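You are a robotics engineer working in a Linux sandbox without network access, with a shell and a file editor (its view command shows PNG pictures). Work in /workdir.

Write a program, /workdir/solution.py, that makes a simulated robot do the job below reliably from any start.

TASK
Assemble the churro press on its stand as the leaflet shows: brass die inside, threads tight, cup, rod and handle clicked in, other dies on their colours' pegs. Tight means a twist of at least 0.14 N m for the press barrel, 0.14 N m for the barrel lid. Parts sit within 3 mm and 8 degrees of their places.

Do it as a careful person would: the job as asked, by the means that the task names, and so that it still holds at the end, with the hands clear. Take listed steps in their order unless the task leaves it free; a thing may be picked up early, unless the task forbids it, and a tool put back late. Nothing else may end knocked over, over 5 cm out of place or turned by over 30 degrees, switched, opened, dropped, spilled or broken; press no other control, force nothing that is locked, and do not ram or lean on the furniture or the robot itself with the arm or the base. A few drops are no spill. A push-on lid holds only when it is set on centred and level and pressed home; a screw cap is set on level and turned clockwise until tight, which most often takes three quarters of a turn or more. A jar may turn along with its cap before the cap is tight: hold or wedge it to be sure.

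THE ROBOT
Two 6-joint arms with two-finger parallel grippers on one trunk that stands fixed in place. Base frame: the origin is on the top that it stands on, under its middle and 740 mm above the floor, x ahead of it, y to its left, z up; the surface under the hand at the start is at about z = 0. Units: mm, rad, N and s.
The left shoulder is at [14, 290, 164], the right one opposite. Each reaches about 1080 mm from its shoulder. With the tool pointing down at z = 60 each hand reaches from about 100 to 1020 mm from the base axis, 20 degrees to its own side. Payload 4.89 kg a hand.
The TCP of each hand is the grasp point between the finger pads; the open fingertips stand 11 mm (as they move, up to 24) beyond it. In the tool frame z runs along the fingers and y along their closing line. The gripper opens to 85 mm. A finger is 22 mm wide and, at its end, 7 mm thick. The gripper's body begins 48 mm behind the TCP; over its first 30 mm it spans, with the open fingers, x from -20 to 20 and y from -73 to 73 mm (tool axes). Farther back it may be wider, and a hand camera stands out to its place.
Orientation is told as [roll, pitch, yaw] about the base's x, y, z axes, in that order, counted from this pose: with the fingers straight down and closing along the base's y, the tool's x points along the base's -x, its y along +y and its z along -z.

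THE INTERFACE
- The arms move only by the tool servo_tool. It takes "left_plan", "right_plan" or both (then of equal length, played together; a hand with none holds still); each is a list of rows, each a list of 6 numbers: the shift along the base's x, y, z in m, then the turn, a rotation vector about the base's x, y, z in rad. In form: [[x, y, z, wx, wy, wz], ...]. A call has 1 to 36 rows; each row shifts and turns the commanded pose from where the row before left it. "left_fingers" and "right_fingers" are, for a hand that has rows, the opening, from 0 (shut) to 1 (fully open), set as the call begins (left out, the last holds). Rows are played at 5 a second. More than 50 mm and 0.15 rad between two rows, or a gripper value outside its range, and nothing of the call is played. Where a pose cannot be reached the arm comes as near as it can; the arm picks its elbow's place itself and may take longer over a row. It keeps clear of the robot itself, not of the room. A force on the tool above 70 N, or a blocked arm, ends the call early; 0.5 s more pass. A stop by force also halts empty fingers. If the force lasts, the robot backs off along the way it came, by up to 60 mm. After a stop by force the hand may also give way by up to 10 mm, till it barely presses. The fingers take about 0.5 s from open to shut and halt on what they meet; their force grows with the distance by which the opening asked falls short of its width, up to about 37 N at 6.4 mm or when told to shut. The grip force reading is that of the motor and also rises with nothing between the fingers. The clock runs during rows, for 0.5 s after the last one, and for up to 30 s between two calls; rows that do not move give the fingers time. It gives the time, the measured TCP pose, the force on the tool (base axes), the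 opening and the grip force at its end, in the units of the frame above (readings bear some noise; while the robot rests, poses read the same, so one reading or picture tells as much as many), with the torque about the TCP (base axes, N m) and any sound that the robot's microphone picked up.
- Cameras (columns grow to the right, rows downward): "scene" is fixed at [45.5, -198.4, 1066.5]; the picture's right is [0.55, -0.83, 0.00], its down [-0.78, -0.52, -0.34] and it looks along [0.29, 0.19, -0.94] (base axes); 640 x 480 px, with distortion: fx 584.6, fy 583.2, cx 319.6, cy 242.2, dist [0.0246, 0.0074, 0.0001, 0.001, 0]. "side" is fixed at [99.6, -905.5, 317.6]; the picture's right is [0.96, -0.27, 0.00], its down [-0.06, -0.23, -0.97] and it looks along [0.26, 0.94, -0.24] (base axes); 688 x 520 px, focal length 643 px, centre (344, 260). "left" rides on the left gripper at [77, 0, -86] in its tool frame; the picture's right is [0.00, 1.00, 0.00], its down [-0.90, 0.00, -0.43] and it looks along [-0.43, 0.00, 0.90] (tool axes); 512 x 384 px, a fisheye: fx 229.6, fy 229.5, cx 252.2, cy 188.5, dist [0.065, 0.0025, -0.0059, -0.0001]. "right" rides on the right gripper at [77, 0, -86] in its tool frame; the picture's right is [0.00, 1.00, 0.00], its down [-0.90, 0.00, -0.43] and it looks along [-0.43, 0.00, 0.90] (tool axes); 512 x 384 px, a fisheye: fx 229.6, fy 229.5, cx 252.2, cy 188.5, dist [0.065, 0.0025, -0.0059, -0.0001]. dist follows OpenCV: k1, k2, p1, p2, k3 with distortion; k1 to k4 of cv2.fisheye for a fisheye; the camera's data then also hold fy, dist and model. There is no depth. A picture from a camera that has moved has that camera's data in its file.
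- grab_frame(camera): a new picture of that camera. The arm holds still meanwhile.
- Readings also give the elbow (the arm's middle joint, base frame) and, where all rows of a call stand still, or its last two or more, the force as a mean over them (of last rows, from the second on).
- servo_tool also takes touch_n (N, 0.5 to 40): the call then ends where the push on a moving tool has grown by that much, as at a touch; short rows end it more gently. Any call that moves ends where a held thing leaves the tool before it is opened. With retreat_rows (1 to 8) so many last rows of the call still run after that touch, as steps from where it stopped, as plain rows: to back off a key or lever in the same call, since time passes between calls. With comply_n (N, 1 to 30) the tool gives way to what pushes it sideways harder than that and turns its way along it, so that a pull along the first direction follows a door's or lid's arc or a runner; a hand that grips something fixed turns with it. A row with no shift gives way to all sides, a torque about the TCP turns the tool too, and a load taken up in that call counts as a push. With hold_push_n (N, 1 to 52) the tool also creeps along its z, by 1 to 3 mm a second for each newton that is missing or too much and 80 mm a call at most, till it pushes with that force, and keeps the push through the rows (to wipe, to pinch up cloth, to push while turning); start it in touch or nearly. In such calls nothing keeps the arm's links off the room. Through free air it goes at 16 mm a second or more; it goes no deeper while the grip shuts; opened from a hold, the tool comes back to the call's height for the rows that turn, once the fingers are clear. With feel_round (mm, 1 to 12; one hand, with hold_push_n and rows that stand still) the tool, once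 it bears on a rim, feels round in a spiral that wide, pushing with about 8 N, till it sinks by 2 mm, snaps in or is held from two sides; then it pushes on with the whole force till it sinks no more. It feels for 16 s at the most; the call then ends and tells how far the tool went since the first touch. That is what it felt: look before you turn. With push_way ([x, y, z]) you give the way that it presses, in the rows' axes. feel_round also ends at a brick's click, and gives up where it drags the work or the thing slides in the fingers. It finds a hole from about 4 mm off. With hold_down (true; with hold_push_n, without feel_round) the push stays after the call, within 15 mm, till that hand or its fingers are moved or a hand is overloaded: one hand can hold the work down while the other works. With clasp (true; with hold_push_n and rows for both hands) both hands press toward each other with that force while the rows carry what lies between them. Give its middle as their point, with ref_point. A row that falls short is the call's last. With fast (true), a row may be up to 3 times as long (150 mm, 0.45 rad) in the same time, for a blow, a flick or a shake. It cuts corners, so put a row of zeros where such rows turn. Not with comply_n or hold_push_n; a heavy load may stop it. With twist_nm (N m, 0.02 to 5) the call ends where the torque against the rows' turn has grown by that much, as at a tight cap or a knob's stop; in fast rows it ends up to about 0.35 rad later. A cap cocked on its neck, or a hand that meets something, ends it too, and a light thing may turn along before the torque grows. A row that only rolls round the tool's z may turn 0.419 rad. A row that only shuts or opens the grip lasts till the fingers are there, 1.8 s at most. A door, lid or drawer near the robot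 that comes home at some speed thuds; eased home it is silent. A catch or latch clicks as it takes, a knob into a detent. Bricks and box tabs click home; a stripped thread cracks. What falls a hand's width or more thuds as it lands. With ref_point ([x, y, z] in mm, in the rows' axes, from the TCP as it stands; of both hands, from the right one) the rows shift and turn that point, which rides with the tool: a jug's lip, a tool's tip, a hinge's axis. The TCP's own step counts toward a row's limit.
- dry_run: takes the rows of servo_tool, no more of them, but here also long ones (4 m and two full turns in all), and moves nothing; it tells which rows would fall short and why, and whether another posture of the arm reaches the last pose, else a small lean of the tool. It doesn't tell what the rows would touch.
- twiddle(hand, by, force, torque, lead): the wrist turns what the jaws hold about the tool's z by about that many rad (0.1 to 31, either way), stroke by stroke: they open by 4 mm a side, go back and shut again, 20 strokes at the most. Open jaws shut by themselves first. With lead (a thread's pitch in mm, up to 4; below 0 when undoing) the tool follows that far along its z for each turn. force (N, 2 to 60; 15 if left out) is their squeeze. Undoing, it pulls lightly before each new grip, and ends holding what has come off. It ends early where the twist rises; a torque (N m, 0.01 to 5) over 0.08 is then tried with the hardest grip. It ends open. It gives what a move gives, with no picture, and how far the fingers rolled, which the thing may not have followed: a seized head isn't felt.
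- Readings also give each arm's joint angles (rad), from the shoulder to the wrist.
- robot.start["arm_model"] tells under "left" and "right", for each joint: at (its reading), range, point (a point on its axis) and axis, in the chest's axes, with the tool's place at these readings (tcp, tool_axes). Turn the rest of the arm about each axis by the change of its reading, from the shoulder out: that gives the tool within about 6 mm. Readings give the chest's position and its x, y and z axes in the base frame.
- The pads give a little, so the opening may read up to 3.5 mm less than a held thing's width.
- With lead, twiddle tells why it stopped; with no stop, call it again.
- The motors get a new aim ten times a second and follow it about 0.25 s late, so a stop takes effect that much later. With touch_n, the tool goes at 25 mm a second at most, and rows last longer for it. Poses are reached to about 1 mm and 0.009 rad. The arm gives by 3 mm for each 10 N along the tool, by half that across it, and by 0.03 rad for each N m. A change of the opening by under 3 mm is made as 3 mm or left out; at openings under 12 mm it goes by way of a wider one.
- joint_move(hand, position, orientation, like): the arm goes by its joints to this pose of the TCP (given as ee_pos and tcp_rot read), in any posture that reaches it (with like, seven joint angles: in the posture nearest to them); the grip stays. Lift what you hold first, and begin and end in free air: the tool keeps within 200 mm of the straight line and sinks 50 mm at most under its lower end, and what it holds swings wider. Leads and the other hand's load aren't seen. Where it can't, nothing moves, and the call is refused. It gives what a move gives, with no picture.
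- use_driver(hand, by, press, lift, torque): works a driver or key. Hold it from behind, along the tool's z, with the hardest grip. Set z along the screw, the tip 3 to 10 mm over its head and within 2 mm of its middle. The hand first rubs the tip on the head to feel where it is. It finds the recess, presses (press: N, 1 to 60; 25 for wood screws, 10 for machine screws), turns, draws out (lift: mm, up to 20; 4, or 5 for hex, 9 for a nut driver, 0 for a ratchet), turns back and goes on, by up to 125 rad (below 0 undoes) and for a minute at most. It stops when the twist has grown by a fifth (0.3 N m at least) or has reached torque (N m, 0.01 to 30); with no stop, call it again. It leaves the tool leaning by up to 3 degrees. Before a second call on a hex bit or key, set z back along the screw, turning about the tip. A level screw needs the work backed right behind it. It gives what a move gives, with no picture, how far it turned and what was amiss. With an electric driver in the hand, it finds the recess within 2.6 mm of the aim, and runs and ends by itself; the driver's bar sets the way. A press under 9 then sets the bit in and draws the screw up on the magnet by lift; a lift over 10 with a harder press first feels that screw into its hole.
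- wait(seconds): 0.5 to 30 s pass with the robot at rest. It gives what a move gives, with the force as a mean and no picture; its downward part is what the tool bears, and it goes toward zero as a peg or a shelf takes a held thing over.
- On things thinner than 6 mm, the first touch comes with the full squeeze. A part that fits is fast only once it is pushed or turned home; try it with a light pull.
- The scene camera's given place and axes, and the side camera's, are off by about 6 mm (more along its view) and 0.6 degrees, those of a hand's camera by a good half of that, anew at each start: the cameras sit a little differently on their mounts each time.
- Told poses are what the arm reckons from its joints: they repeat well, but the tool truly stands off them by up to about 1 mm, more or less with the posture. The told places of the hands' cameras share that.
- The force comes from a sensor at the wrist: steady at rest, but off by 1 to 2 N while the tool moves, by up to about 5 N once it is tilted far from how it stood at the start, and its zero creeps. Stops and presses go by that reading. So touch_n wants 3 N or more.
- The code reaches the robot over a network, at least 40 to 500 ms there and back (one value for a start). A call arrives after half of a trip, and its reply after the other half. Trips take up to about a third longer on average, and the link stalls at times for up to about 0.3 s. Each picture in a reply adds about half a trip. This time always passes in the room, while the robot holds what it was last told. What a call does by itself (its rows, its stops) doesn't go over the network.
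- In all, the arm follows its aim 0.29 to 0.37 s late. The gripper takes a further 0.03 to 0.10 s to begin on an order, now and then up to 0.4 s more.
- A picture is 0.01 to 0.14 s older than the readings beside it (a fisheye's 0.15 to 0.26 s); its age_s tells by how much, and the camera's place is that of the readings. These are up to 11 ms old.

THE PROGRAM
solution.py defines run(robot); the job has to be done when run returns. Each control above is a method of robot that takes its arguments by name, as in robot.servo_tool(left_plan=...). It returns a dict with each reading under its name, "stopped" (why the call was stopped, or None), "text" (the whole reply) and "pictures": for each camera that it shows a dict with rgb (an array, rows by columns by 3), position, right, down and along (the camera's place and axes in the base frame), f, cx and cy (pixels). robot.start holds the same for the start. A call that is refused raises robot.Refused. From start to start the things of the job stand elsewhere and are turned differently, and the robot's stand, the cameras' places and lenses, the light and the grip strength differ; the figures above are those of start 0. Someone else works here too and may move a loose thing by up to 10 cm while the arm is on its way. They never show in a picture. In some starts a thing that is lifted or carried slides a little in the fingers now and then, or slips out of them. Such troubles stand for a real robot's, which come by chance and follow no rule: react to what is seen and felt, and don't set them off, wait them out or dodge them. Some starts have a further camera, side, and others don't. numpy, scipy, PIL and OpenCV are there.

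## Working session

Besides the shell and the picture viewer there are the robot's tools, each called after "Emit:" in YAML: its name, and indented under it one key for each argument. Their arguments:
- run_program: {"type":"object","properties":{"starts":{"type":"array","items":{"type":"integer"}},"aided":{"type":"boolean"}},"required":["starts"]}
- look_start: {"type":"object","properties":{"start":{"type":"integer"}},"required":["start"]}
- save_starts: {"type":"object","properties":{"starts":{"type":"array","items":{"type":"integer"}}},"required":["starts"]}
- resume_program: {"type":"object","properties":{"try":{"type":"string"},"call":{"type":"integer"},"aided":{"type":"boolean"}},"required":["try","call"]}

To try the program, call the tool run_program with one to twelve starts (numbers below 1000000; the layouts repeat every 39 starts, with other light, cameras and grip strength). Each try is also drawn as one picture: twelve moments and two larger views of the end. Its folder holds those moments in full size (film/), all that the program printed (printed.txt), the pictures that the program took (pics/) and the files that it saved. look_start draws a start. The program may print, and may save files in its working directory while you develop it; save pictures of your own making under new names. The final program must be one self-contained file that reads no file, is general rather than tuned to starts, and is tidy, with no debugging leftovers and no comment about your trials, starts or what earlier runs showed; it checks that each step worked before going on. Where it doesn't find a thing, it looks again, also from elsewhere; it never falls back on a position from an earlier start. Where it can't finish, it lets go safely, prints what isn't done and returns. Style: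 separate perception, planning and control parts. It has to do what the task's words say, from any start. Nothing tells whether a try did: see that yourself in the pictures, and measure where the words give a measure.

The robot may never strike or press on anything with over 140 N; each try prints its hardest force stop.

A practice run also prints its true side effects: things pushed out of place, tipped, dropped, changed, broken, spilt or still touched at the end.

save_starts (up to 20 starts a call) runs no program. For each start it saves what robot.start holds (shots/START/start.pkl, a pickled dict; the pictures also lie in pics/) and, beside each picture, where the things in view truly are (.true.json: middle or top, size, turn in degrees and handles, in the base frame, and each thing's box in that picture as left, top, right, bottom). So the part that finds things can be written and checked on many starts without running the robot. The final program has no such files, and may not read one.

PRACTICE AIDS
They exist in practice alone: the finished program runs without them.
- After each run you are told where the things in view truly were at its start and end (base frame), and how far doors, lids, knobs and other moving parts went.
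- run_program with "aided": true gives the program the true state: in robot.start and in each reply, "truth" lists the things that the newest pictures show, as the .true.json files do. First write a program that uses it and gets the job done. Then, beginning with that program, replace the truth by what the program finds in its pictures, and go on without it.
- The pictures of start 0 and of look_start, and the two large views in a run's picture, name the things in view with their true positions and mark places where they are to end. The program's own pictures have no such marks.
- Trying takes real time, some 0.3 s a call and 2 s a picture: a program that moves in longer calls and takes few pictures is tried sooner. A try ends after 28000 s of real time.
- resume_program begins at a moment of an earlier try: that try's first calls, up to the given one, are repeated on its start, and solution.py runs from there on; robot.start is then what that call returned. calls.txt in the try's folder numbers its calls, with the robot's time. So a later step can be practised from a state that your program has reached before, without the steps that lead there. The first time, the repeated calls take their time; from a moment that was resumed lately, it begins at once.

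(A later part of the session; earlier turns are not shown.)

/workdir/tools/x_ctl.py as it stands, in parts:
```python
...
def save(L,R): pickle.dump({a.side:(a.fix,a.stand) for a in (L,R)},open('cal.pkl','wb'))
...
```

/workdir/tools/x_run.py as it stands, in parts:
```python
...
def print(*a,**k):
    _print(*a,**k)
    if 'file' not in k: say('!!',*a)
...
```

Emit:
run_program:
  starts: [100,101,102,103,104,105,106,107,108,109,110,111]

```text
start 100: the program ran to its end; ended at 1327 s after 773 calls; force stops 0; side effects: none; picture: runs/049_start100/film.png
truly, at the start (base frame, mm): marble stand middle [269.0, -3.0, 19.0], turned 9.0 degrees; red churro die middle [84.0, 233.0, 7.0], turned -101.0 degrees; green churro die middle [467.0, 231.0, 14.0], turned 145.0 degrees; blue churro die middle [302.0, 421.0, 15.0], turned -164.0 degrees; black churro die middle [330.0, 352.0, 15.0], turned -157.0 degrees; brass churro die middle [314.0, 222.0, 12.0], turned 4.0 degrees; piston middle [534.0, -412.0, 18.0], turned -76.0 degrees; buffer ring middle [399.0, -406.0, 16.0], turned 61.0 degrees; nozzle cup middle [470.0, 372.0, 23.0], turned -89.0 degrees; press barrel middle [445.0, -283.0, 35.0], turned 161.0 degrees; piston rod middle [470.0, -390.0, 76.0], turned -90.0 degrees; barrel lid middle [376.0, -287.0, 17.0], turned 95.0 degrees; cross handle middle [158.0, -217.0, 11.0], turned -50.0 degrees; churro press leaflet middle [651.0, -53.0, 133.0], turned -95.0 degrees; churro press board middle [375.0, -315.0, 10.0], turned -90.0 degrees; churro press board middle [371.0, 351.0, 4.0], turned -89.0 degrees
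truly, at the end (base frame, mm): marble stand middle [269.0, -3.0, 19.0], turned 9.0 degrees; red churro die middle [192.0, 20.0, 26.0], turned 133.0 degrees; green churro die middle [202.0, -48.0, 26.0], turned -74.0 degrees; blue churro die middle [335.0, 41.0, 26.0], turned -35.0 degrees; black churro die middle [345.0, -26.0, 26.0], turned -168.0 degrees; brass churro die middle [269.0, -2.0, 50.0], turned 41.0 degrees; piston middle [269.0, -3.0, 70.0], turned -32.0 degrees; buffer ring middle [269.0, -3.0, 164.0], turned 100.0 degrees; nozzle cup middle [269.0, -3.0, 34.0], turned -172.0 degrees; press barrel middle [269.0, -3.0, 94.0], turned -26.0 degrees; piston rod middle [269.0, -3.0, 139.0], turned -21.0 degrees; barrel lid middle [269.0, -3.0, 148.0], turned 149.0 degrees; cross handle middle [269.0, -3.0, 207.0], turned 9.0 degrees; churro press board middle [370.0, 351.0, 4.0], turned -89.0 degrees; churro press board middle [375.0, -315.0, 10.0], turned -90.0 degrees; yellow t-shirt middle [668.0, 436.0, 36.0], its own corners (two of the hem, then the upper outer ends) [[589.0, 430.0, 5.0], [661.0, 440.0, 5.0], [718.0, 338.0, 5.0], [613.0, 512.0, 5.0]], the middle of its top edge [752.0, 415.0, 9.0], 20% lying open
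brass die: the left arm was stopped: stopped in row 3 (left hand): the held thing left the tool; the commanded pose is now the measured one
buffer ring: the right arm was stopped: stopped in row 4 (right hand): the held thing left the tool; the commanded pose is now the measured one
black die: the left arm was stopped: stopped in row 7 (left hand): the held thing left the tool; the commanded pose is now the measured one
The churro press is assembled.

start 101: the program ran to its end; ended at 1005 s after 615 calls; force stops 0; side effects: none; picture: runs/049_start101/film.png
truly, at the start (base frame, mm): marble stand middle [410.0, -71.0, 19.0], turned 90.0 degrees; red churro die middle [267.0, 131.0, 15.0], turned 45.0 degrees; green churro die middle [414.0, 165.0, 15.0], turned -80.0 degrees; blue churro die middle [268.0, 298.0, 15.0], turned -140.0 degrees; black churro die middle [348.0, 242.0, 15.0], turned -89.0 degrees; brass churro die middle [494.0, 118.0, 13.0], turned -132.0 degrees; piston middle [408.0, -344.0, 21.0], turned -12.0 degrees; buffer ring middle [355.0, -346.0, 16.0], turned 119.0 degrees; nozzle cup middle [448.0, 253.0, 23.0], turned -89.0 degrees; press barrel middle [516.0, -361.0, 32.0], turned -39.0 degrees; piston rod middle [417.0, -509.0, 76.0], turned -102.0 degrees; barrel lid middle [341.0, -545.0, 15.0], turned -19.0 degrees; cross handle middle [257.0, -336.0, 19.0], turned -107.0 degrees; churro press leaflet middle [670.0, -80.0, 133.0], turned -90.0 degrees; churro press board middle [348.0, 232.0, 4.0], turned -89.0 degrees; churro press board middle [340.0, -416.0, 10.0], turned -102.0 degrees
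truly, at the end (base frame, mm): marble stand middle [410.0, -71.0, 19.0], turned 90.0 degrees; red churro die middle [376.0, -143.0, 26.0], turned 29.0 degrees; green churro die middle [444.0, -143.0, 26.0], turned -105.0 degrees; blue churro die middle [376.0, 1.0, 26.0], turned 100.0 degrees; black churro die middle [444.0, 0.0, 26.0], turned 76.0 degrees; brass churro die middle [411.0, -72.0, 50.0], turned -149.0 degrees; piston middle [410.0, -71.0, 70.0], turned 31.0 degrees; buffer ring middle [410.0, -71.0, 164.0], turned 163.0 degrees; nozzle cup middle [410.0, -71.0, 34.0], turned -92.0 degrees; press barrel middle [410.0, -71.0, 94.0], turned -32.0 degrees; piston rod middle [410.0, -71.0, 139.0], turned -30.0 degrees; barrel lid middle [410.0, -71.0, 148.0], turned 70.0 degrees; cross handle middle [410.0, -71.0, 207.0], turned -90.0 degrees; churro press board middle [340.0, -416.0, 10.0], turned -102.0 degrees; yellow t-shirt middle [666.0, 347.0, 36.0], its own corners (two of the hem, then the upper outer ends) [[587.0, 338.0, 5.0], [659.0, 351.0, 5.0], [720.0, 251.0, 5.0], [607.0, 420.0, 5.0]], the middle of its top edge [751.0, 329.0, 9.0], 20% lying open; washing basin middle [663.0, 337.0, 30.0], turned -87.0 degrees
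The churro press is assembled.

start 102: the program ran to its end; ended at 1069 s after 618 calls; force stops 0; side effects: none; picture: runs/049_start102/film.png
truly, at the start (base frame, mm): marble stand middle [380.0, 5.0, 19.0], turned -154.0 degrees; red churro die middle [253.0, 328.0, 15.0], turned 1.0 degrees; green churro die middle [343.0, 224.0, 15.0], turned 68.0 degrees; blue churro die middle [332.0, 346.0, 15.0], turned 80.0 degrees; black churro die middle [338.0, 420.0, 15.0], turned 89.0 degrees; brass churro die middle [473.0, 240.0, 15.0], turned -123.0 degrees; piston middle [421.0, -427.0, 18.0], turned -70.0 degrees; buffer ring middle [353.0, -348.0, 16.0], turned 141.0 degrees; nozzle cup middle [475.0, 355.0, 23.0], turned -90.0 degrees; press barrel middle [475.0, -196.0, 34.0], turned 12.0 degrees; piston rod middle [479.0, -375.0, 76.0], turned -92.0 degrees; barrel lid middle [384.0, -232.0, 17.0], turned -92.0 degrees; cross handle middle [266.0, -206.0, 19.0], turned 115.0 degrees; churro press leaflet middle [675.0, 29.0, 133.0], turned -88.0 degrees; churro press board middle [387.0, -297.0, 10.0], turned -92.0 degrees; yellow t-shirt middle [670.0, 425.0, 36.0], its own corners (two of the hem, then the upper outer ends) [[591.0, 422.0, 5.0], [663.0, 429.0, 5.0], [717.0, 325.0, 5.0], [617.0, 503.0, 5.0]], the middle of its top edge [753.0, 401.0, 9.0], 20% lying open
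truly, at the end (base frame, mm): marble stand middle [380.0, 5.0, 19.0], turned -154.0 degrees; red churro die middle [460.0, 7.0, 26.0], turned -34.0 degrees; green churro die middle [430.0, 67.0, 26.0], turned -86.0 degrees; blue churro die middle [330.0, -58.0, 26.0], turned 34.0 degrees; black churro die middle [300.0, 4.0, 26.0], turned 11.0 degrees; brass churro die middle [380.0, 5.0, 50.0], turned -159.0 degrees; piston middle [381.0, 4.0, 70.0], turned 3.0 degrees; buffer ring middle [381.0, 5.0, 164.0], turned -164.0 degrees; nozzle cup middle [380.0, 5.0, 34.0], turned -156.0 degrees; press barrel middle [380.0, 5.0, 94.0], turned -99.0 degrees; piston rod middle [381.0, 4.0, 139.0], turned -52.0 degrees; barrel lid middle [380.0, 5.0, 148.0], turned -66.0 degrees; cross handle middle [381.0, 4.0, 207.0], turned 26.0 degrees; churro press board middle [375.0, 335.0, 4.0], turned -90.0 degrees; churro press board middle [387.0, -297.0, 10.0], turned -92.0 degrees; yellow t-shirt middle [670.0, 425.0, 36.0], its own corners (two of the hem, then the upper outer ends) [[591.0, 422.0, 5.0], [663.0, 429.0, 5.0], [717.0, 325.0, 5.0], [617.0, 503.0, 5.0]], the middle of its top edge [753.0, 401.0, 9.0], 20% lying open
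The churro press is assembled.

start 103: the program ran to its end; ended at 1220 s after 632 calls; force stops 0; side effects: none; picture: runs/049_start103/film.png
truly, at the start (base frame, mm): marble stand middle [241.0, -105.0, 19.0], turned 33.0 degrees; red churro die middle [141.0, 183.0, 7.0], turned 46.0 degrees; green churro die middle [305.0, 197.0, 15.0], turned 56.0 degrees; blue churro die middle [282.0, 363.0, 15.0], turned -147.0 degrees; black churro die middle [325.0, 295.0, 15.0], turned -90.0 degrees; brass churro die middle [419.0, 180.0, 15.0], turned 82.0 degrees; piston middle [297.0, -458.0, 21.0], turned -69.0 degrees; buffer ring middle [360.0, -367.0, 16.0], turned -110.0 degrees; nozzle cup middle [425.0, 305.0, 23.0], turned -90.0 degrees; press barrel middle [462.0, -351.0, 34.0], turned -99.0 degrees; piston rod middle [425.0, -438.0, 76.0], turned -90.0 degrees; barrel lid middle [430.0, -247.0, 17.0], turned 63.0 degrees; cross handle middle [230.0, -362.0, 19.0], turned -90.0 degrees; churro press leaflet middle [601.0, -31.0, 133.0], turned -86.0 degrees; churro press board middle [330.0, -362.0, 10.0], turned -90.0 degrees; churro press board middle [325.0, 285.0, 4.0], turned -90.0 degrees
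truly, at the end (base frame, mm): marble stand middle [242.0, -104.0, 19.0], turned 33.0 degrees; red churro die middle [162.0, -115.0, 26.0], turned -102.0 degrees; green churro die middle [200.0, -171.0, 26.0], turned 74.0 degrees; blue churro die middle [283.0, -37.0, 26.0], turned 171.0 degrees; black churro die middle [320.0, -94.0, 26.0], turned -147.0 degrees; brass churro die middle [241.0, -104.0, 50.0], turned 38.0 degrees; piston middle [243.0, -104.0, 70.0], turned 25.0 degrees; buffer ring middle [242.0, -104.0, 164.0], turned -61.0 degrees; nozzle cup middle [242.0, -104.0, 34.0], turned -149.0 degrees; press barrel middle [242.0, -104.0, 94.0], turned 114.0 degrees; piston rod middle [243.0, -104.0, 139.0], turned -26.0 degrees; barrel lid middle [242.0, -104.0, 148.0], turned 96.0 degrees; cross handle middle [243.0, -104.0, 207.0], turned -147.0 degrees; yellow t-shirt middle [608.0, 385.0, 36.0], its own corners (two of the hem, then the upper outer ends) [[529.0, 380.0, 5.0], [601.0, 389.0, 5.0], [657.0, 286.0, 5.0], [553.0, 461.0, 5.0]], the middle of its top edge [692.0, 363.0, 9.0], 20% lying open; churro press board middle [330.0, -362.0, 10.0], turned -90.0 degrees; washing basin middle [605.0, 375.0, 30.0], turned -90.0 degrees
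blue die: it has moved
The churro press is assembled.

start 104: the program ran to its end; ended at 1206 s after 599 calls; force stops 0; side effects: none; picture: runs/049_start104/film.png
truly, at the start (base frame, mm): marble stand middle [343.0, -72.0, 19.0], turned -97.0 degrees; red churro die middle [293.0, 190.0, 15.0], turned -173.0 degrees; green churro die middle [359.0, 153.0, 15.0], turned 127.0 degrees; blue churro die middle [330.0, 319.0, 15.0], turned 176.0 degrees; black churro die middle [297.0, 255.0, 15.0], turned -150.0 degrees; brass churro die middle [466.0, 156.0, 15.0], turned -86.0 degrees; piston middle [372.0, -538.0, 18.0], turned -122.0 degrees; buffer ring middle [493.0, -435.0, 16.0], turned 43.0 degrees; nozzle cup middle [479.0, 257.0, 23.0], turned -90.0 degrees; press barrel middle [522.0, -551.0, 27.0], turned -80.0 degrees; piston rod middle [448.0, -481.0, 76.0], turned -88.0 degrees; barrel lid middle [349.0, -397.0, 17.0], turned 27.0 degrees; cross handle middle [223.0, -299.0, 19.0], turned -11.0 degrees; churro press leaflet middle [635.0, -121.0, 133.0], turned -90.0 degrees; churro press board middle [350.0, -410.0, 10.0], turned -88.0 degrees; churro press board middle [380.0, 236.0, 4.0], turned -90.0 degrees
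truly, at the end (base frame, mm): marble stand middle [343.0, -72.0, 19.0], turned -97.0 degrees; red churro die middle [385.0, -5.0, 26.0], turned 165.0 degrees; green churro die middle [317.0, 3.0, 26.0], turned 105.0 degrees; blue churro die middle [367.0, -148.0, 26.0], turned 109.0 degrees; black churro die middle [300.0, -140.0, 26.0], turned -21.0 degrees; brass churro die middle [343.0, -72.0, 50.0], turned -126.0 degrees; piston middle [342.0, -73.0, 70.0], turned -41.0 degrees; buffer ring middle [343.0, -72.0, 164.0], turned 97.0 degrees; nozzle cup middle [342.0, -72.0, 34.0], turned -99.0 degrees; press barrel middle [342.0, -72.0, 94.0], turned -150.0 degrees; piston rod middle [342.0, -73.0, 139.0], turned -22.0 degrees; barrel lid middle [342.0, -72.0, 148.0], turned 79.0 degrees; cross handle middle [342.0, -73.0, 207.0], turned 83.0 degrees; churro press board middle [350.0, -410.0, 10.0], turned -88.0 degrees; yellow t-shirt middle [673.0, 318.0, 36.0], its own corners (two of the hem, then the upper outer ends) [[594.0, 312.0, 5.0], [666.0, 322.0, 5.0], [723.0, 220.0, 5.0], [617.0, 394.0, 5.0]], the middle of its top edge [757.0, 297.0, 9.0], 20% lying open; churro press board middle [380.0, 236.0, 4.0], turned -90.0 degrees
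The churro press is assembled.

start 105: the program ran to its end; ended at 1108 s after 643 calls; force stops 0; side effects: none; picture: runs/049_start105/film.png
truly, at the start (base frame, mm): marble stand middle [287.0, 88.0, 19.0], turned 164.0 degrees; red churro die middle [176.0, 304.0, 15.0], turned -134.0 degrees; green churro die middle [265.0, 277.0, 15.0], turned 147.0 degrees; blue churro die middle [223.0, 380.0, 15.0], turned 78.0 degrees; black churro die middle [272.0, 479.0, 15.0], turned 63.0 degrees; brass churro die middle [381.0, 259.0, 13.0], turned 160.0 degrees; piston middle [347.0, -361.0, 21.0], turned -33.0 degrees; buffer ring middle [332.0, -293.0, 16.0], turned 11.0 degrees; nozzle cup middle [408.0, 401.0, 23.0], turned -92.0 degrees; press barrel middle [434.0, -210.0, 35.0], turned 86.0 degrees; piston rod middle [401.0, -358.0, 76.0], turned -94.0 degrees; barrel lid middle [472.0, -304.0, 14.0], turned -78.0 degrees; cross handle middle [205.0, -166.0, 19.0], turned -120.0 degrees; churro press leaflet middle [615.0, 32.0, 133.0], turned -85.0 degrees; churro press board middle [312.0, -276.0, 10.0], turned -94.0 degrees; yellow t-shirt middle [618.0, 502.0, 36.0], its own corners (two of the hem, then the upper outer ends) [[539.0, 497.0, 5.0], [611.0, 506.0, 5.0], [667.0, 403.0, 5.0], [563.0, 578.0, 5.0]], the middle of its top edge [701.0, 480.0, 9.0], 21% lying open
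truly, at the end (base frame, mm): marble stand middle [287.0, 87.0, 19.0], turned 163.0 degrees; red churro die middle [346.0, 34.0, 26.0], turned -166.0 degrees; green churro die middle [365.0, 99.0, 26.0], turned -79.0 degrees; blue churro die middle [207.0, 76.0, 26.0], turned 15.0 degrees; black churro die middle [228.0, 140.0, 26.0], turned -118.0 degrees; brass churro die middle [286.0, 87.0, 50.0], turned 142.0 degrees; piston middle [287.0, 88.0, 70.0], turned 22.0 degrees; buffer ring middle [287.0, 87.0, 164.0], turned 69.0 degrees; nozzle cup middle [287.0, 87.0, 34.0], turned -108.0 degrees; press barrel middle [287.0, 87.0, 94.0], turned -98.0 degrees; piston rod middle [287.0, 88.0, 139.0], turned -31.0 degrees; barrel lid middle [287.0, 87.0, 148.0], turned -19.0 degrees; cross handle middle [287.0, 88.0, 207.0], turned -17.0 degrees; yellow t-shirt middle [618.0, 502.0, 36.0], its own corners (two of the hem, then the upper outer ends) [[539.0, 497.0, 5.0], [611.0, 506.0, 5.0], [667.0, 403.0, 5.0], [563.0, 578.0, 5.0]], the middle of its top edge [701.0, 480.0, 9.0], 21% lying open; washing basin middle [615.0, 492.0, 30.0], turned -90.0 degrees; churro press board middle [308.0, 385.0, 4.0], turned -92.0 degrees
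blue die: the fingers did not close on it
The churro press is assembled.

start 106: the program ran to its end; ended at 1111 s after 666 calls; force stops 0; side effects: none; picture: runs/049_start106/film.png
truly, at the start (base frame, mm): marble stand middle [291.0, -48.0, 19.0], turned 126.0 degrees; red churro die middle [223.0, 259.0, 15.0], turned 77.0 degrees; green churro die middle [323.0, 270.0, 15.0], turned 71.0 degrees; blue churro die middle [277.0, 412.0, 15.0], turned -60.0 degrees; black churro die middle [355.0, 344.0, 15.0], turned -87.0 degrees; brass churro die middle [448.0, 233.0, 15.0], turned 147.0 degrees; piston middle [378.0, -444.0, 18.0], turned -7.0 degrees; buffer ring middle [489.0, -189.0, 13.0], turned -179.0 degrees; nozzle cup middle [454.0, 360.0, 23.0], turned -87.0 degrees; press barrel middle [465.0, -250.0, 63.0], turned -90.0 degrees; piston rod middle [470.0, -390.0, 76.0], turned -90.0 degrees; barrel lid middle [370.0, -250.0, 17.0], turned -90.0 degrees; cross handle middle [288.0, -360.0, 19.0], turned -127.0 degrees; churro press leaflet middle [653.0, -44.0, 133.0], turned -87.0 degrees; churro press board middle [375.0, -315.0, 10.0], turned -90.0 degrees
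truly, at the end (base frame, mm): marble stand middle [291.0, -48.0, 19.0], turned 126.0 degrees; red churro die middle [306.0, -126.0, 26.0], turned 38.0 degrees; green churro die middle [361.0, -86.0, 26.0], turned 152.0 degrees; blue churro die middle [222.0, -10.0, 26.0], turned 95.0 degrees; black churro die middle [277.0, 30.0, 26.0], turned -134.0 degrees; brass churro die middle [291.0, -48.0, 50.0], turned 107.0 degrees; piston middle [291.0, -48.0, 70.0], turned 61.0 degrees; buffer ring middle [291.0, -48.0, 164.0], turned -173.0 degrees; nozzle cup middle [291.0, -48.0, 34.0], turned -146.0 degrees; press barrel middle [291.0, -48.0, 94.0], turned -55.0 degrees; piston rod middle [291.0, -48.0, 139.0], turned -39.0 degrees; barrel lid middle [291.0, -48.0, 148.0], turned -59.0 degrees; cross handle middle [291.0, -48.0, 207.0], turned -54.0 degrees; churro press board middle [355.0, 334.0, 4.0], turned -87.0 degrees; churro press board middle [375.0, -315.0, 10.0], turned -90.0 degrees; yellow t-shirt middle [658.0, 435.0, 36.0], its own corners (two of the hem, then the upper outer ends) [[579.0, 430.0, 5.0], [651.0, 439.0, 5.0], [707.0, 336.0, 5.0], [603.0, 511.0, 5.0]], the middle of its top edge [742.0, 413.0, 9.0], 20% lying open
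black die: the left arm was stopped: stopped in row 14 (left hand): the held thing left the tool; the commanded pose is now the measured one
The churro press is assembled.

start 107: the program ran to its end; ended at 1276 s after 734 calls; force stops 0; side effects: none; picture: runs/049_start107/film.png
truly, at the start (base frame, mm): marble stand middle [271.0, 12.0, 19.0], turned 141.0 degrees; red churro die middle [233.0, 259.0, 15.0], turned 20.0 degrees; green churro die middle [354.0, 270.0, 15.0], turned -94.0 degrees; blue churro die middle [261.0, 432.0, 15.0], turned -47.0 degrees; black churro die middle [359.0, 350.0, 15.0], turned -94.0 degrees; brass churro die middle [499.0, 207.0, 12.0], turned 90.0 degrees; piston middle [465.0, -325.0, 21.0], turned -90.0 degrees; buffer ring middle [367.0, -189.0, 13.0], turned 32.0 degrees; nozzle cup middle [460.0, 353.0, 23.0], turned -94.0 degrees; press barrel middle [517.0, -222.0, 33.0], turned -69.0 degrees; piston rod middle [470.0, -390.0, 76.0], turned -90.0 degrees; barrel lid middle [406.0, -418.0, 17.0], turned -3.0 degrees; cross handle middle [133.0, -225.0, 11.0], turned -50.0 degrees; churro press leaflet middle [670.0, 20.0, 133.0], turned -90.0 degrees; churro press board middle [359.0, 340.0, 4.0], turned -94.0 degrees; churro press board middle [375.0, -315.0, 10.0], turned -90.0 degrees
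truly, at the end (base frame, mm): marble stand middle [271.0, 11.0, 19.0], turned 141.0 degrees; red churro die middle [305.0, -60.0, 26.0], turned -4.0 degrees; green churro die middle [348.0, -8.0, 26.0], turned -133.0 degrees; blue churro die middle [194.0, 30.0, 26.0], turned 93.0 degrees; black churro die middle [236.0, 84.0, 26.0], turned 92.0 degrees; brass churro die middle [270.0, 12.0, 50.0], turned 66.0 degrees; piston middle [271.0, 12.0, 70.0], turned -37.0 degrees; buffer ring middle [271.0, 11.0, 164.0], turned 60.0 degrees; nozzle cup middle [271.0, 11.0, 34.0], turned -131.0 degrees; press barrel middle [271.0, 11.0, 94.0], turned -28.0 degrees; piston rod middle [271.0, 12.0, 139.0], turned -16.0 degrees; barrel lid middle [271.0, 11.0, 148.0], turned 62.0 degrees; cross handle middle [271.0, 12.0, 207.0], turned -39.0 degrees; churro press board middle [359.0, 340.0, 4.0], turned -94.0 degrees; churro press board middle [375.0, -315.0, 10.0], turned -90.0 degrees; yellow t-shirt middle [669.0, 423.0, 36.0], its own corners (two of the hem, then the upper outer ends) [[590.0, 415.0, 5.0], [661.0, 427.0, 5.0], [721.0, 326.0, 5.0], [611.0, 497.0, 5.0]], the middle of its top edge [753.0, 404.0, 9.0], 21% lying open
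piston: it has moved
piston: the right arm was stopped: stopped in row 6 (right hand): the held thing left the tool; the commanded pose is now the measured one
The churro press is assembled.

start 108: the program ran to its end; ended at 1234 s after 631 calls; force stops 0; side effects: none; picture: runs/049_start108/film.png
truly, at the start (base frame, mm): marble stand middle [346.0, -56.0, 19.0], turned -177.0 degrees; red churro die middle [253.0, 193.0, 15.0], turned 149.0 degrees; green churro die middle [425.0, 170.0, 12.0], turned 9.0 degrees; blue churro die middle [265.0, 383.0, 15.0], turned -143.0 degrees; black churro die middle [333.0, 304.0, 15.0], turned -104.0 degrees; brass churro die middle [502.0, 240.0, 15.0], turned -113.0 degrees; piston middle [536.0, -385.0, 17.0], turned 175.0 degrees; buffer ring middle [342.0, -388.0, 16.0], turned -153.0 degrees; nozzle cup middle [475.0, 322.0, 23.0], turned -86.0 degrees; press barrel middle [495.0, -283.0, 33.0], turned 134.0 degrees; piston rod middle [470.0, -440.0, 76.0], turned -90.0 degrees; barrel lid middle [318.0, -237.0, 15.0], turned -92.0 degrees; cross handle middle [275.0, -365.0, 19.0], turned -90.0 degrees; churro press leaflet middle [670.0, -30.0, 133.0], turned -90.0 degrees; churro press board middle [375.0, -365.0, 10.0], turned -90.0 degrees; churro press board middle [376.0, 295.0, 4.0], turned -86.0 degrees
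truly, at the end (base frame, mm): marble stand middle [346.0, -56.0, 19.0], turned -177.0 degrees; red churro die middle [420.0, -86.0, 26.0], turned -177.0 degrees; green churro die middle [416.0, -18.0, 26.0], turned -3.0 degrees; blue churro die middle [276.0, -93.0, 26.0], turned 145.0 degrees; black churro die middle [272.0, -26.0, 26.0], turned -75.0 degrees; brass churro die middle [346.0, -56.0, 50.0], turned -152.0 degrees; piston middle [346.0, -57.0, 70.0], turned -135.0 degrees; buffer ring middle [346.0, -56.0, 164.0], turned -148.0 degrees; nozzle cup middle [346.0, -56.0, 34.0], turned -179.0 degrees; press barrel middle [346.0, -56.0, 94.0], turned 134.0 degrees; piston rod middle [346.0, -57.0, 139.0], turned -27.0 degrees; barrel lid middle [346.0, -56.0, 148.0], turned -72.0 degrees; cross handle middle [346.0, -57.0, 207.0], turned 3.0 degrees; churro press board middle [375.0, -365.0, 10.0], turned -90.0 degrees; churro press board middle [376.0, 295.0, 4.0], turned -86.0 degrees; yellow t-shirt middle [669.0, 369.0, 36.0], its own corners (two of the hem, then the upper outer ends) [[590.0, 365.0, 5.0], [662.0, 374.0, 5.0], [718.0, 270.0, 5.0], [615.0, 446.0, 5.0]], the middle of its top edge [753.0, 347.0, 9.0], 21% lying open
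nozzle cup: the left arm was stopped: stopped in row 4 (left hand): the held thing left the tool; the commanded pose is now the measured one
black die: it has moved
The churro press is assembled.

start 109: the program ran to its end; ended at 1072 s after 638 calls; force stops 0; side effects: none; picture: runs/049_start109/film.png
truly, at the start (base frame, mm): marble stand middle [355.0, -30.0, 19.0], turned -57.0 degrees; red churro die middle [210.0, 339.0, 15.0], turned 170.0 degrees; green churro die middle [273.0, 215.0, 15.0], turned -96.0 degrees; blue churro die middle [274.0, 341.0, 15.0], turned 19.0 degrees; black churro die middle [328.0, 275.0, 15.0], turned -91.0 degrees; brass churro die middle [170.0, 174.0, 12.0], turned -36.0 degrees; piston middle [486.0, -450.0, 17.0], turned 84.0 degrees; buffer ring middle [295.0, -401.0, 16.0], turned -64.0 degrees; nozzle cup middle [415.0, 160.0, 23.0], turned -95.0 degrees; press barrel middle [467.0, -303.0, 33.0], turned -8.0 degrees; piston rod middle [418.0, -456.0, 76.0], turned -89.0 degrees; barrel lid middle [328.0, -492.0, 17.0], turned 70.0 degrees; cross handle middle [221.0, -386.0, 19.0], turned -89.0 degrees; churro press leaflet middle [620.0, -30.0, 133.0], turned -90.0 degrees; churro press board middle [321.0, -383.0, 10.0], turned -89.0 degrees
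truly, at the end (base frame, mm): marble stand middle [355.0, -30.0, 19.0], turned -57.0 degrees; red churro die middle [344.0, 48.0, 26.0], turned -22.0 degrees; green churro die middle [287.0, 12.0, 26.0], turned -18.0 degrees; blue churro die middle [422.0, -72.0, 26.0], turned -8.0 degrees; black churro die middle [366.0, -109.0, 26.0], turned 107.0 degrees; brass churro die middle [355.0, -31.0, 50.0], turned -32.0 degrees; buffer ring middle [355.0, -30.0, 164.0], turned 13.0 degrees; nozzle cup middle [355.0, -30.0, 34.0], turned -149.0 degrees; press barrel middle [355.0, -30.0, 94.0], turned 18.0 degrees; piston rod middle [355.0, -30.0, 139.0], turned -27.0 degrees; barrel lid middle [355.0, -30.0, 148.0], turned 148.0 degrees; cross handle middle [355.0, -30.0, 207.0], turned -57.0 degrees; yellow t-shirt middle [615.0, 363.0, 36.0], its own corners (two of the hem, then the upper outer ends) [[536.0, 355.0, 5.0], [607.0, 367.0, 5.0], [668.0, 267.0, 5.0], [557.0, 438.0, 5.0]], the middle of its top edge [699.0, 345.0, 9.0], 20% lying open; churro press board middle [321.0, -383.0, 10.0], turned -89.0 degrees; washing basin middle [612.0, 354.0, 30.0], turned -88.0 degrees; churro press board middle [328.0, 265.0, 4.0], turned -91.0 degrees
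The churro press is assembled.

start 110: the program ran to its end; ended at 1055 s after 613 calls; force stops 0; side effects: none; picture: runs/049_start110/film.png
truly, at the start (base frame, mm): marble stand middle [328.0, -24.0, 19.0], turned -63.0 degrees; red churro die middle [279.0, 262.0, 15.0], turned 132.0 degrees; green churro die middle [418.0, 221.0, 15.0], turned -158.0 degrees; blue churro die middle [276.0, 323.0, 15.0], turned -86.0 degrees; black churro die middle [282.0, 400.0, 15.0], turned -82.0 degrees; brass churro die middle [353.0, 214.0, 15.0], turned 174.0 degrees; piston middle [373.0, -266.0, 21.0], turned -130.0 degrees; buffer ring middle [438.0, -324.0, 16.0], turned -7.0 degrees; nozzle cup middle [474.0, 348.0, 23.0], turned -86.0 degrees; press barrel middle [486.0, -210.0, 35.0], turned 18.0 degrees; piston rod middle [462.0, -384.0, 76.0], turned -95.0 degrees; barrel lid middle [529.0, -342.0, 14.0], turned 172.0 degrees; cross handle middle [331.0, -368.0, 19.0], turned 50.0 degrees; churro press leaflet middle [673.0, 30.0, 133.0], turned -91.0 degrees; churro press board middle [374.0, -301.0, 10.0], turned -95.0 degrees; churro press board middle [376.0, 321.0, 4.0], turned -86.0 degrees
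truly, at the end (base frame, mm): marble stand middle [328.0, -25.0, 19.0], turned -63.0 degrees; red churro die middle [327.0, 55.0, 26.0], turned -7.0 degrees; green churro die middle [265.0, 25.0, 26.0], turned -177.0 degrees; blue churro die middle [391.0, -73.0, 26.0], turned -119.0 degrees; black churro die middle [330.0, -104.0, 26.0], turned -161.0 degrees; brass churro die middle [329.0, -24.0, 50.0], turned 138.0 degrees; piston middle [328.0, -25.0, 70.0], turned -96.0 degrees; buffer ring middle [328.0, -24.0, 164.0], turned 35.0 degrees; nozzle cup middle [328.0, -24.0, 34.0], turned -155.0 degrees; press barrel middle [328.0, -24.0, 94.0], turned -150.0 degrees; piston rod middle [328.0, -25.0, 139.0], turned -48.0 degrees; barrel lid middle [328.0, -24.0, 148.0], turned -147.0 degrees; cross handle middle [328.0, -25.0, 207.0], turned 116.0 degrees; churro press board middle [376.0, 321.0, 4.0], turned -86.0 degrees; yellow t-shirt middle [658.0, 435.0, 36.0], its own corners (two of the hem, then the upper outer ends) [[579.0, 430.0, 5.0], [651.0, 439.0, 5.0], [707.0, 336.0, 5.0], [603.0, 511.0, 5.0]], the middle of its top edge [742.0, 413.0, 9.0], 20% lying open; churro press board middle [374.0, -301.0, 10.0], turned -95.0 degrees
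The churro press is assembled.

start 111: the program ran to its end; ended at 1255 s after 664 calls; force stops 0; side effects: none; picture: runs/049_start111/film.png
truly, at the start (base frame, mm): marble stand middle [234.0, 79.0, 19.0], turned -17.0 degrees; red churro die middle [229.0, 501.0, 15.0], turned -25.0 degrees; green churro die middle [317.0, 277.0, 15.0], turned -167.0 degrees; blue churro die middle [228.0, 407.0, 15.0], turned -92.0 degrees; black churro die middle [287.0, 417.0, 15.0], turned -81.0 degrees; brass churro die middle [477.0, 284.0, 13.0], turned 50.0 degrees; piston middle [305.0, -301.0, 21.0], turned 20.0 degrees; buffer ring middle [404.0, -193.0, 16.0], turned 176.0 degrees; nozzle cup middle [428.0, 410.0, 23.0], turned -92.0 degrees; press barrel middle [507.0, -131.0, 27.0], turned 25.0 degrees; piston rod middle [410.0, -352.0, 76.0], turned -95.0 degrees; barrel lid middle [284.0, -141.0, 15.0], turned 145.0 degrees; cross handle middle [238.0, -319.0, 19.0], turned -89.0 degrees; churro press leaflet middle [629.0, 58.0, 133.0], turned -89.0 degrees; churro press board middle [327.0, 393.0, 4.0], turned -92.0 degrees; yellow t-shirt middle [613.0, 499.0, 36.0], its own corners (two of the hem, then the upper outer ends) [[534.0, 491.0, 5.0], [606.0, 503.0, 5.0], [666.0, 402.0, 5.0], [556.0, 573.0, 5.0]], the middle of its top edge [697.0, 480.0, 9.0], 20% lying open
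truly, at the end (base frame, mm): marble stand middle [233.0, 78.0, 19.0], turned -17.0 degrees; red churro die middle [175.0, 132.0, 26.0], turned 124.0 degrees; green churro die middle [155.0, 67.0, 26.0], turned 93.0 degrees; blue churro die middle [312.0, 90.0, 26.0], turned -19.0 degrees; black churro die middle [293.0, 24.0, 26.0], turned -158.0 degrees; brass churro die middle [234.0, 78.0, 50.0], turned -22.0 degrees; piston middle [233.0, 78.0, 70.0], turned 76.0 degrees; buffer ring middle [233.0, 78.0, 164.0], turned -141.0 degrees; nozzle cup middle [233.0, 78.0, 34.0], turned 161.0 degrees; press barrel middle [233.0, 78.0, 94.0], turned 135.0 degrees; piston rod middle [233.0, 78.0, 139.0], turned -32.0 degrees; barrel lid middle [233.0, 78.0, 148.0], turned 172.0 degrees; cross handle middle [233.0, 78.0, 207.0], turned 163.0 degrees; yellow t-shirt middle [613.0, 499.0, 36.0], its own corners (two of the hem, then the upper outer ends) [[534.0, 491.0, 5.0], [606.0, 503.0, 5.0], [666.0, 402.0, 5.0], [556.0, 573.0, 5.0]], the middle of its top edge [697.0, 480.0, 9.0], 20% lying open; churro press board middle [327.0, 393.0, 4.0], turned -92.0 degrees; washing basin middle [610.0, 489.0, 30.0], turned -88.0 degrees
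brass die: the fingers did not close on it
The churro press is assembled.
```

```bash
cd /workdir && md5sum solution.py old/solution_049.py && ls runs/049_start109 runs/049_start109/film && ls runs/049_start109/pics | tail -70 | tr '\n' ' ' && head -5 runs/049_start109/calls.txt && grep -c . runs/049_start109/calls.txt && grep -n -i "click\|snap\|pop\|thud\|crack" runs/049_start109/calls.txt | cut -c1-200 | head
```

```text
c7c5bff53c49beee2eaa875de5aa38da  solution.py
c7c5bff53c49beee2eaa875de5aa38da  old/solution_049.py
runs/049_start109:
calls.txt
film
film.png
pics
printed.txt
solution.py

runs/049_start109/film:
00_0s.png
01_54s.png
02_78s.png
03_145s.png
04_202s.png
05_250s.png
06_357s.png
07_449s.png
08_624s.png
09_866s.png
10_963s.png
11_1072s.png
459_right.json 459_right.png 466_right.json 466_right.png 470_right.json 470_right.png 484_right.json 484_right.png 489_right.json 489_right.png 496_right.json 496_right.png 502_right.json 502_right.png 509_right.json 509_right.png 515_right.json 515_right.png 540_left.json 540_left.png 543_left.json 543_left.png 547_left.json 547_left.png 554_left.json 554_left.png 561_left.json 561_left.png 570_left.json 570_left.png 577_left.json 577_left.png 580_left.json 580_left.png 585_left.json 585_left.png 592_left.json 592_left.png 598_left.json 598_left.png 607_left.json 607_left.png 613_left.json 613_left.png 617_left.json 617_left.png 621_left.json 621_left.png 628_left.json 628_left.png 633_left.json 633_left.png 642_left.json 642_left.png 648_left.json 648_left.png 651_left.json 651_left.png 656_left.json 656_left.png 663_left.json 663_left.png 668_left.json 668_left.png 677_left.json 677_left.png 684_right.json 684_right.png 687_right.json 687_right.png 1 1.5 s servo_tool
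2 2.5 s servo_tool
3 2.6 s dry_run
4 7.5 s servo_tool
5 7.5 s dry_run
638
```

View /workdir/runs/049_start109/film.png

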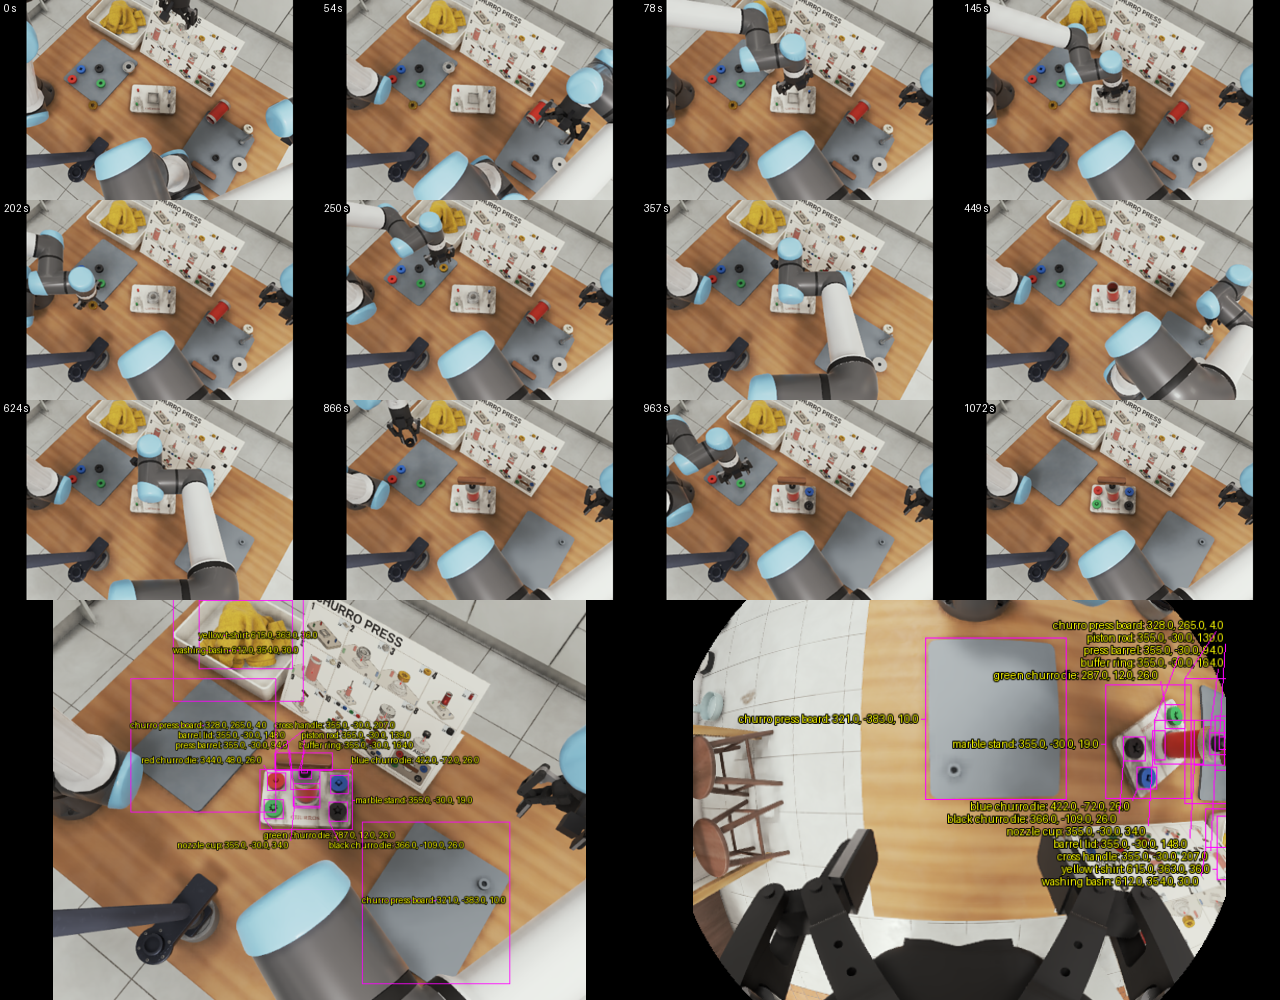

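```bash
cd /workdir && python - <<'E'
import glob,os
from PIL import Image, ImageDraw
fs=sorted(glob.glob('runs/049_start109/pics/*_right.png'))
fs=[f for f in fs if 270<=int(os.path.basename(f)[:3])<=400]
print([os.path.basename(f) for f in fs])
W,H=384,288
im=Image.new('RGB',(W*4,H*((len(fs)+3)//4)))
for i,f in enumerate(fs):
    p=Image.open(f).convert('RGB').resize((W,H)); ImageDraw.Draw(p).text((4,4),os.path.basename(f),fill='yellow'); im.paste(p,(W*(i%4),H*(i//4)))
im.save('view/p109.png')
W,H=400,300
im=Image.new('RGB',(W*4,H*3))
for i,s in enumerate(range(100,112)):
    f=sorted(glob.glob(f'runs/049_start{s}/film/11_*.png'))[0]
    p=Image.open(f).convert('RGB').resize((W,H)); ImageDraw.Draw(p).text((4,4),str(s),fill='yellow'); im.paste(p,(W*(i%4),H*(i//4)))
im.save('view/ends049.png')
E
```

```text
['290_right.png', '295_right.png', '300_right.png', '307_right.png', '312_right.png', '325_right.png', '328_right.png', '332_right.png', '340_right.png', '345_right.png', '368_right.png', '372_right.png', '376_right.png', '383_right.png', '388_right.png']
```

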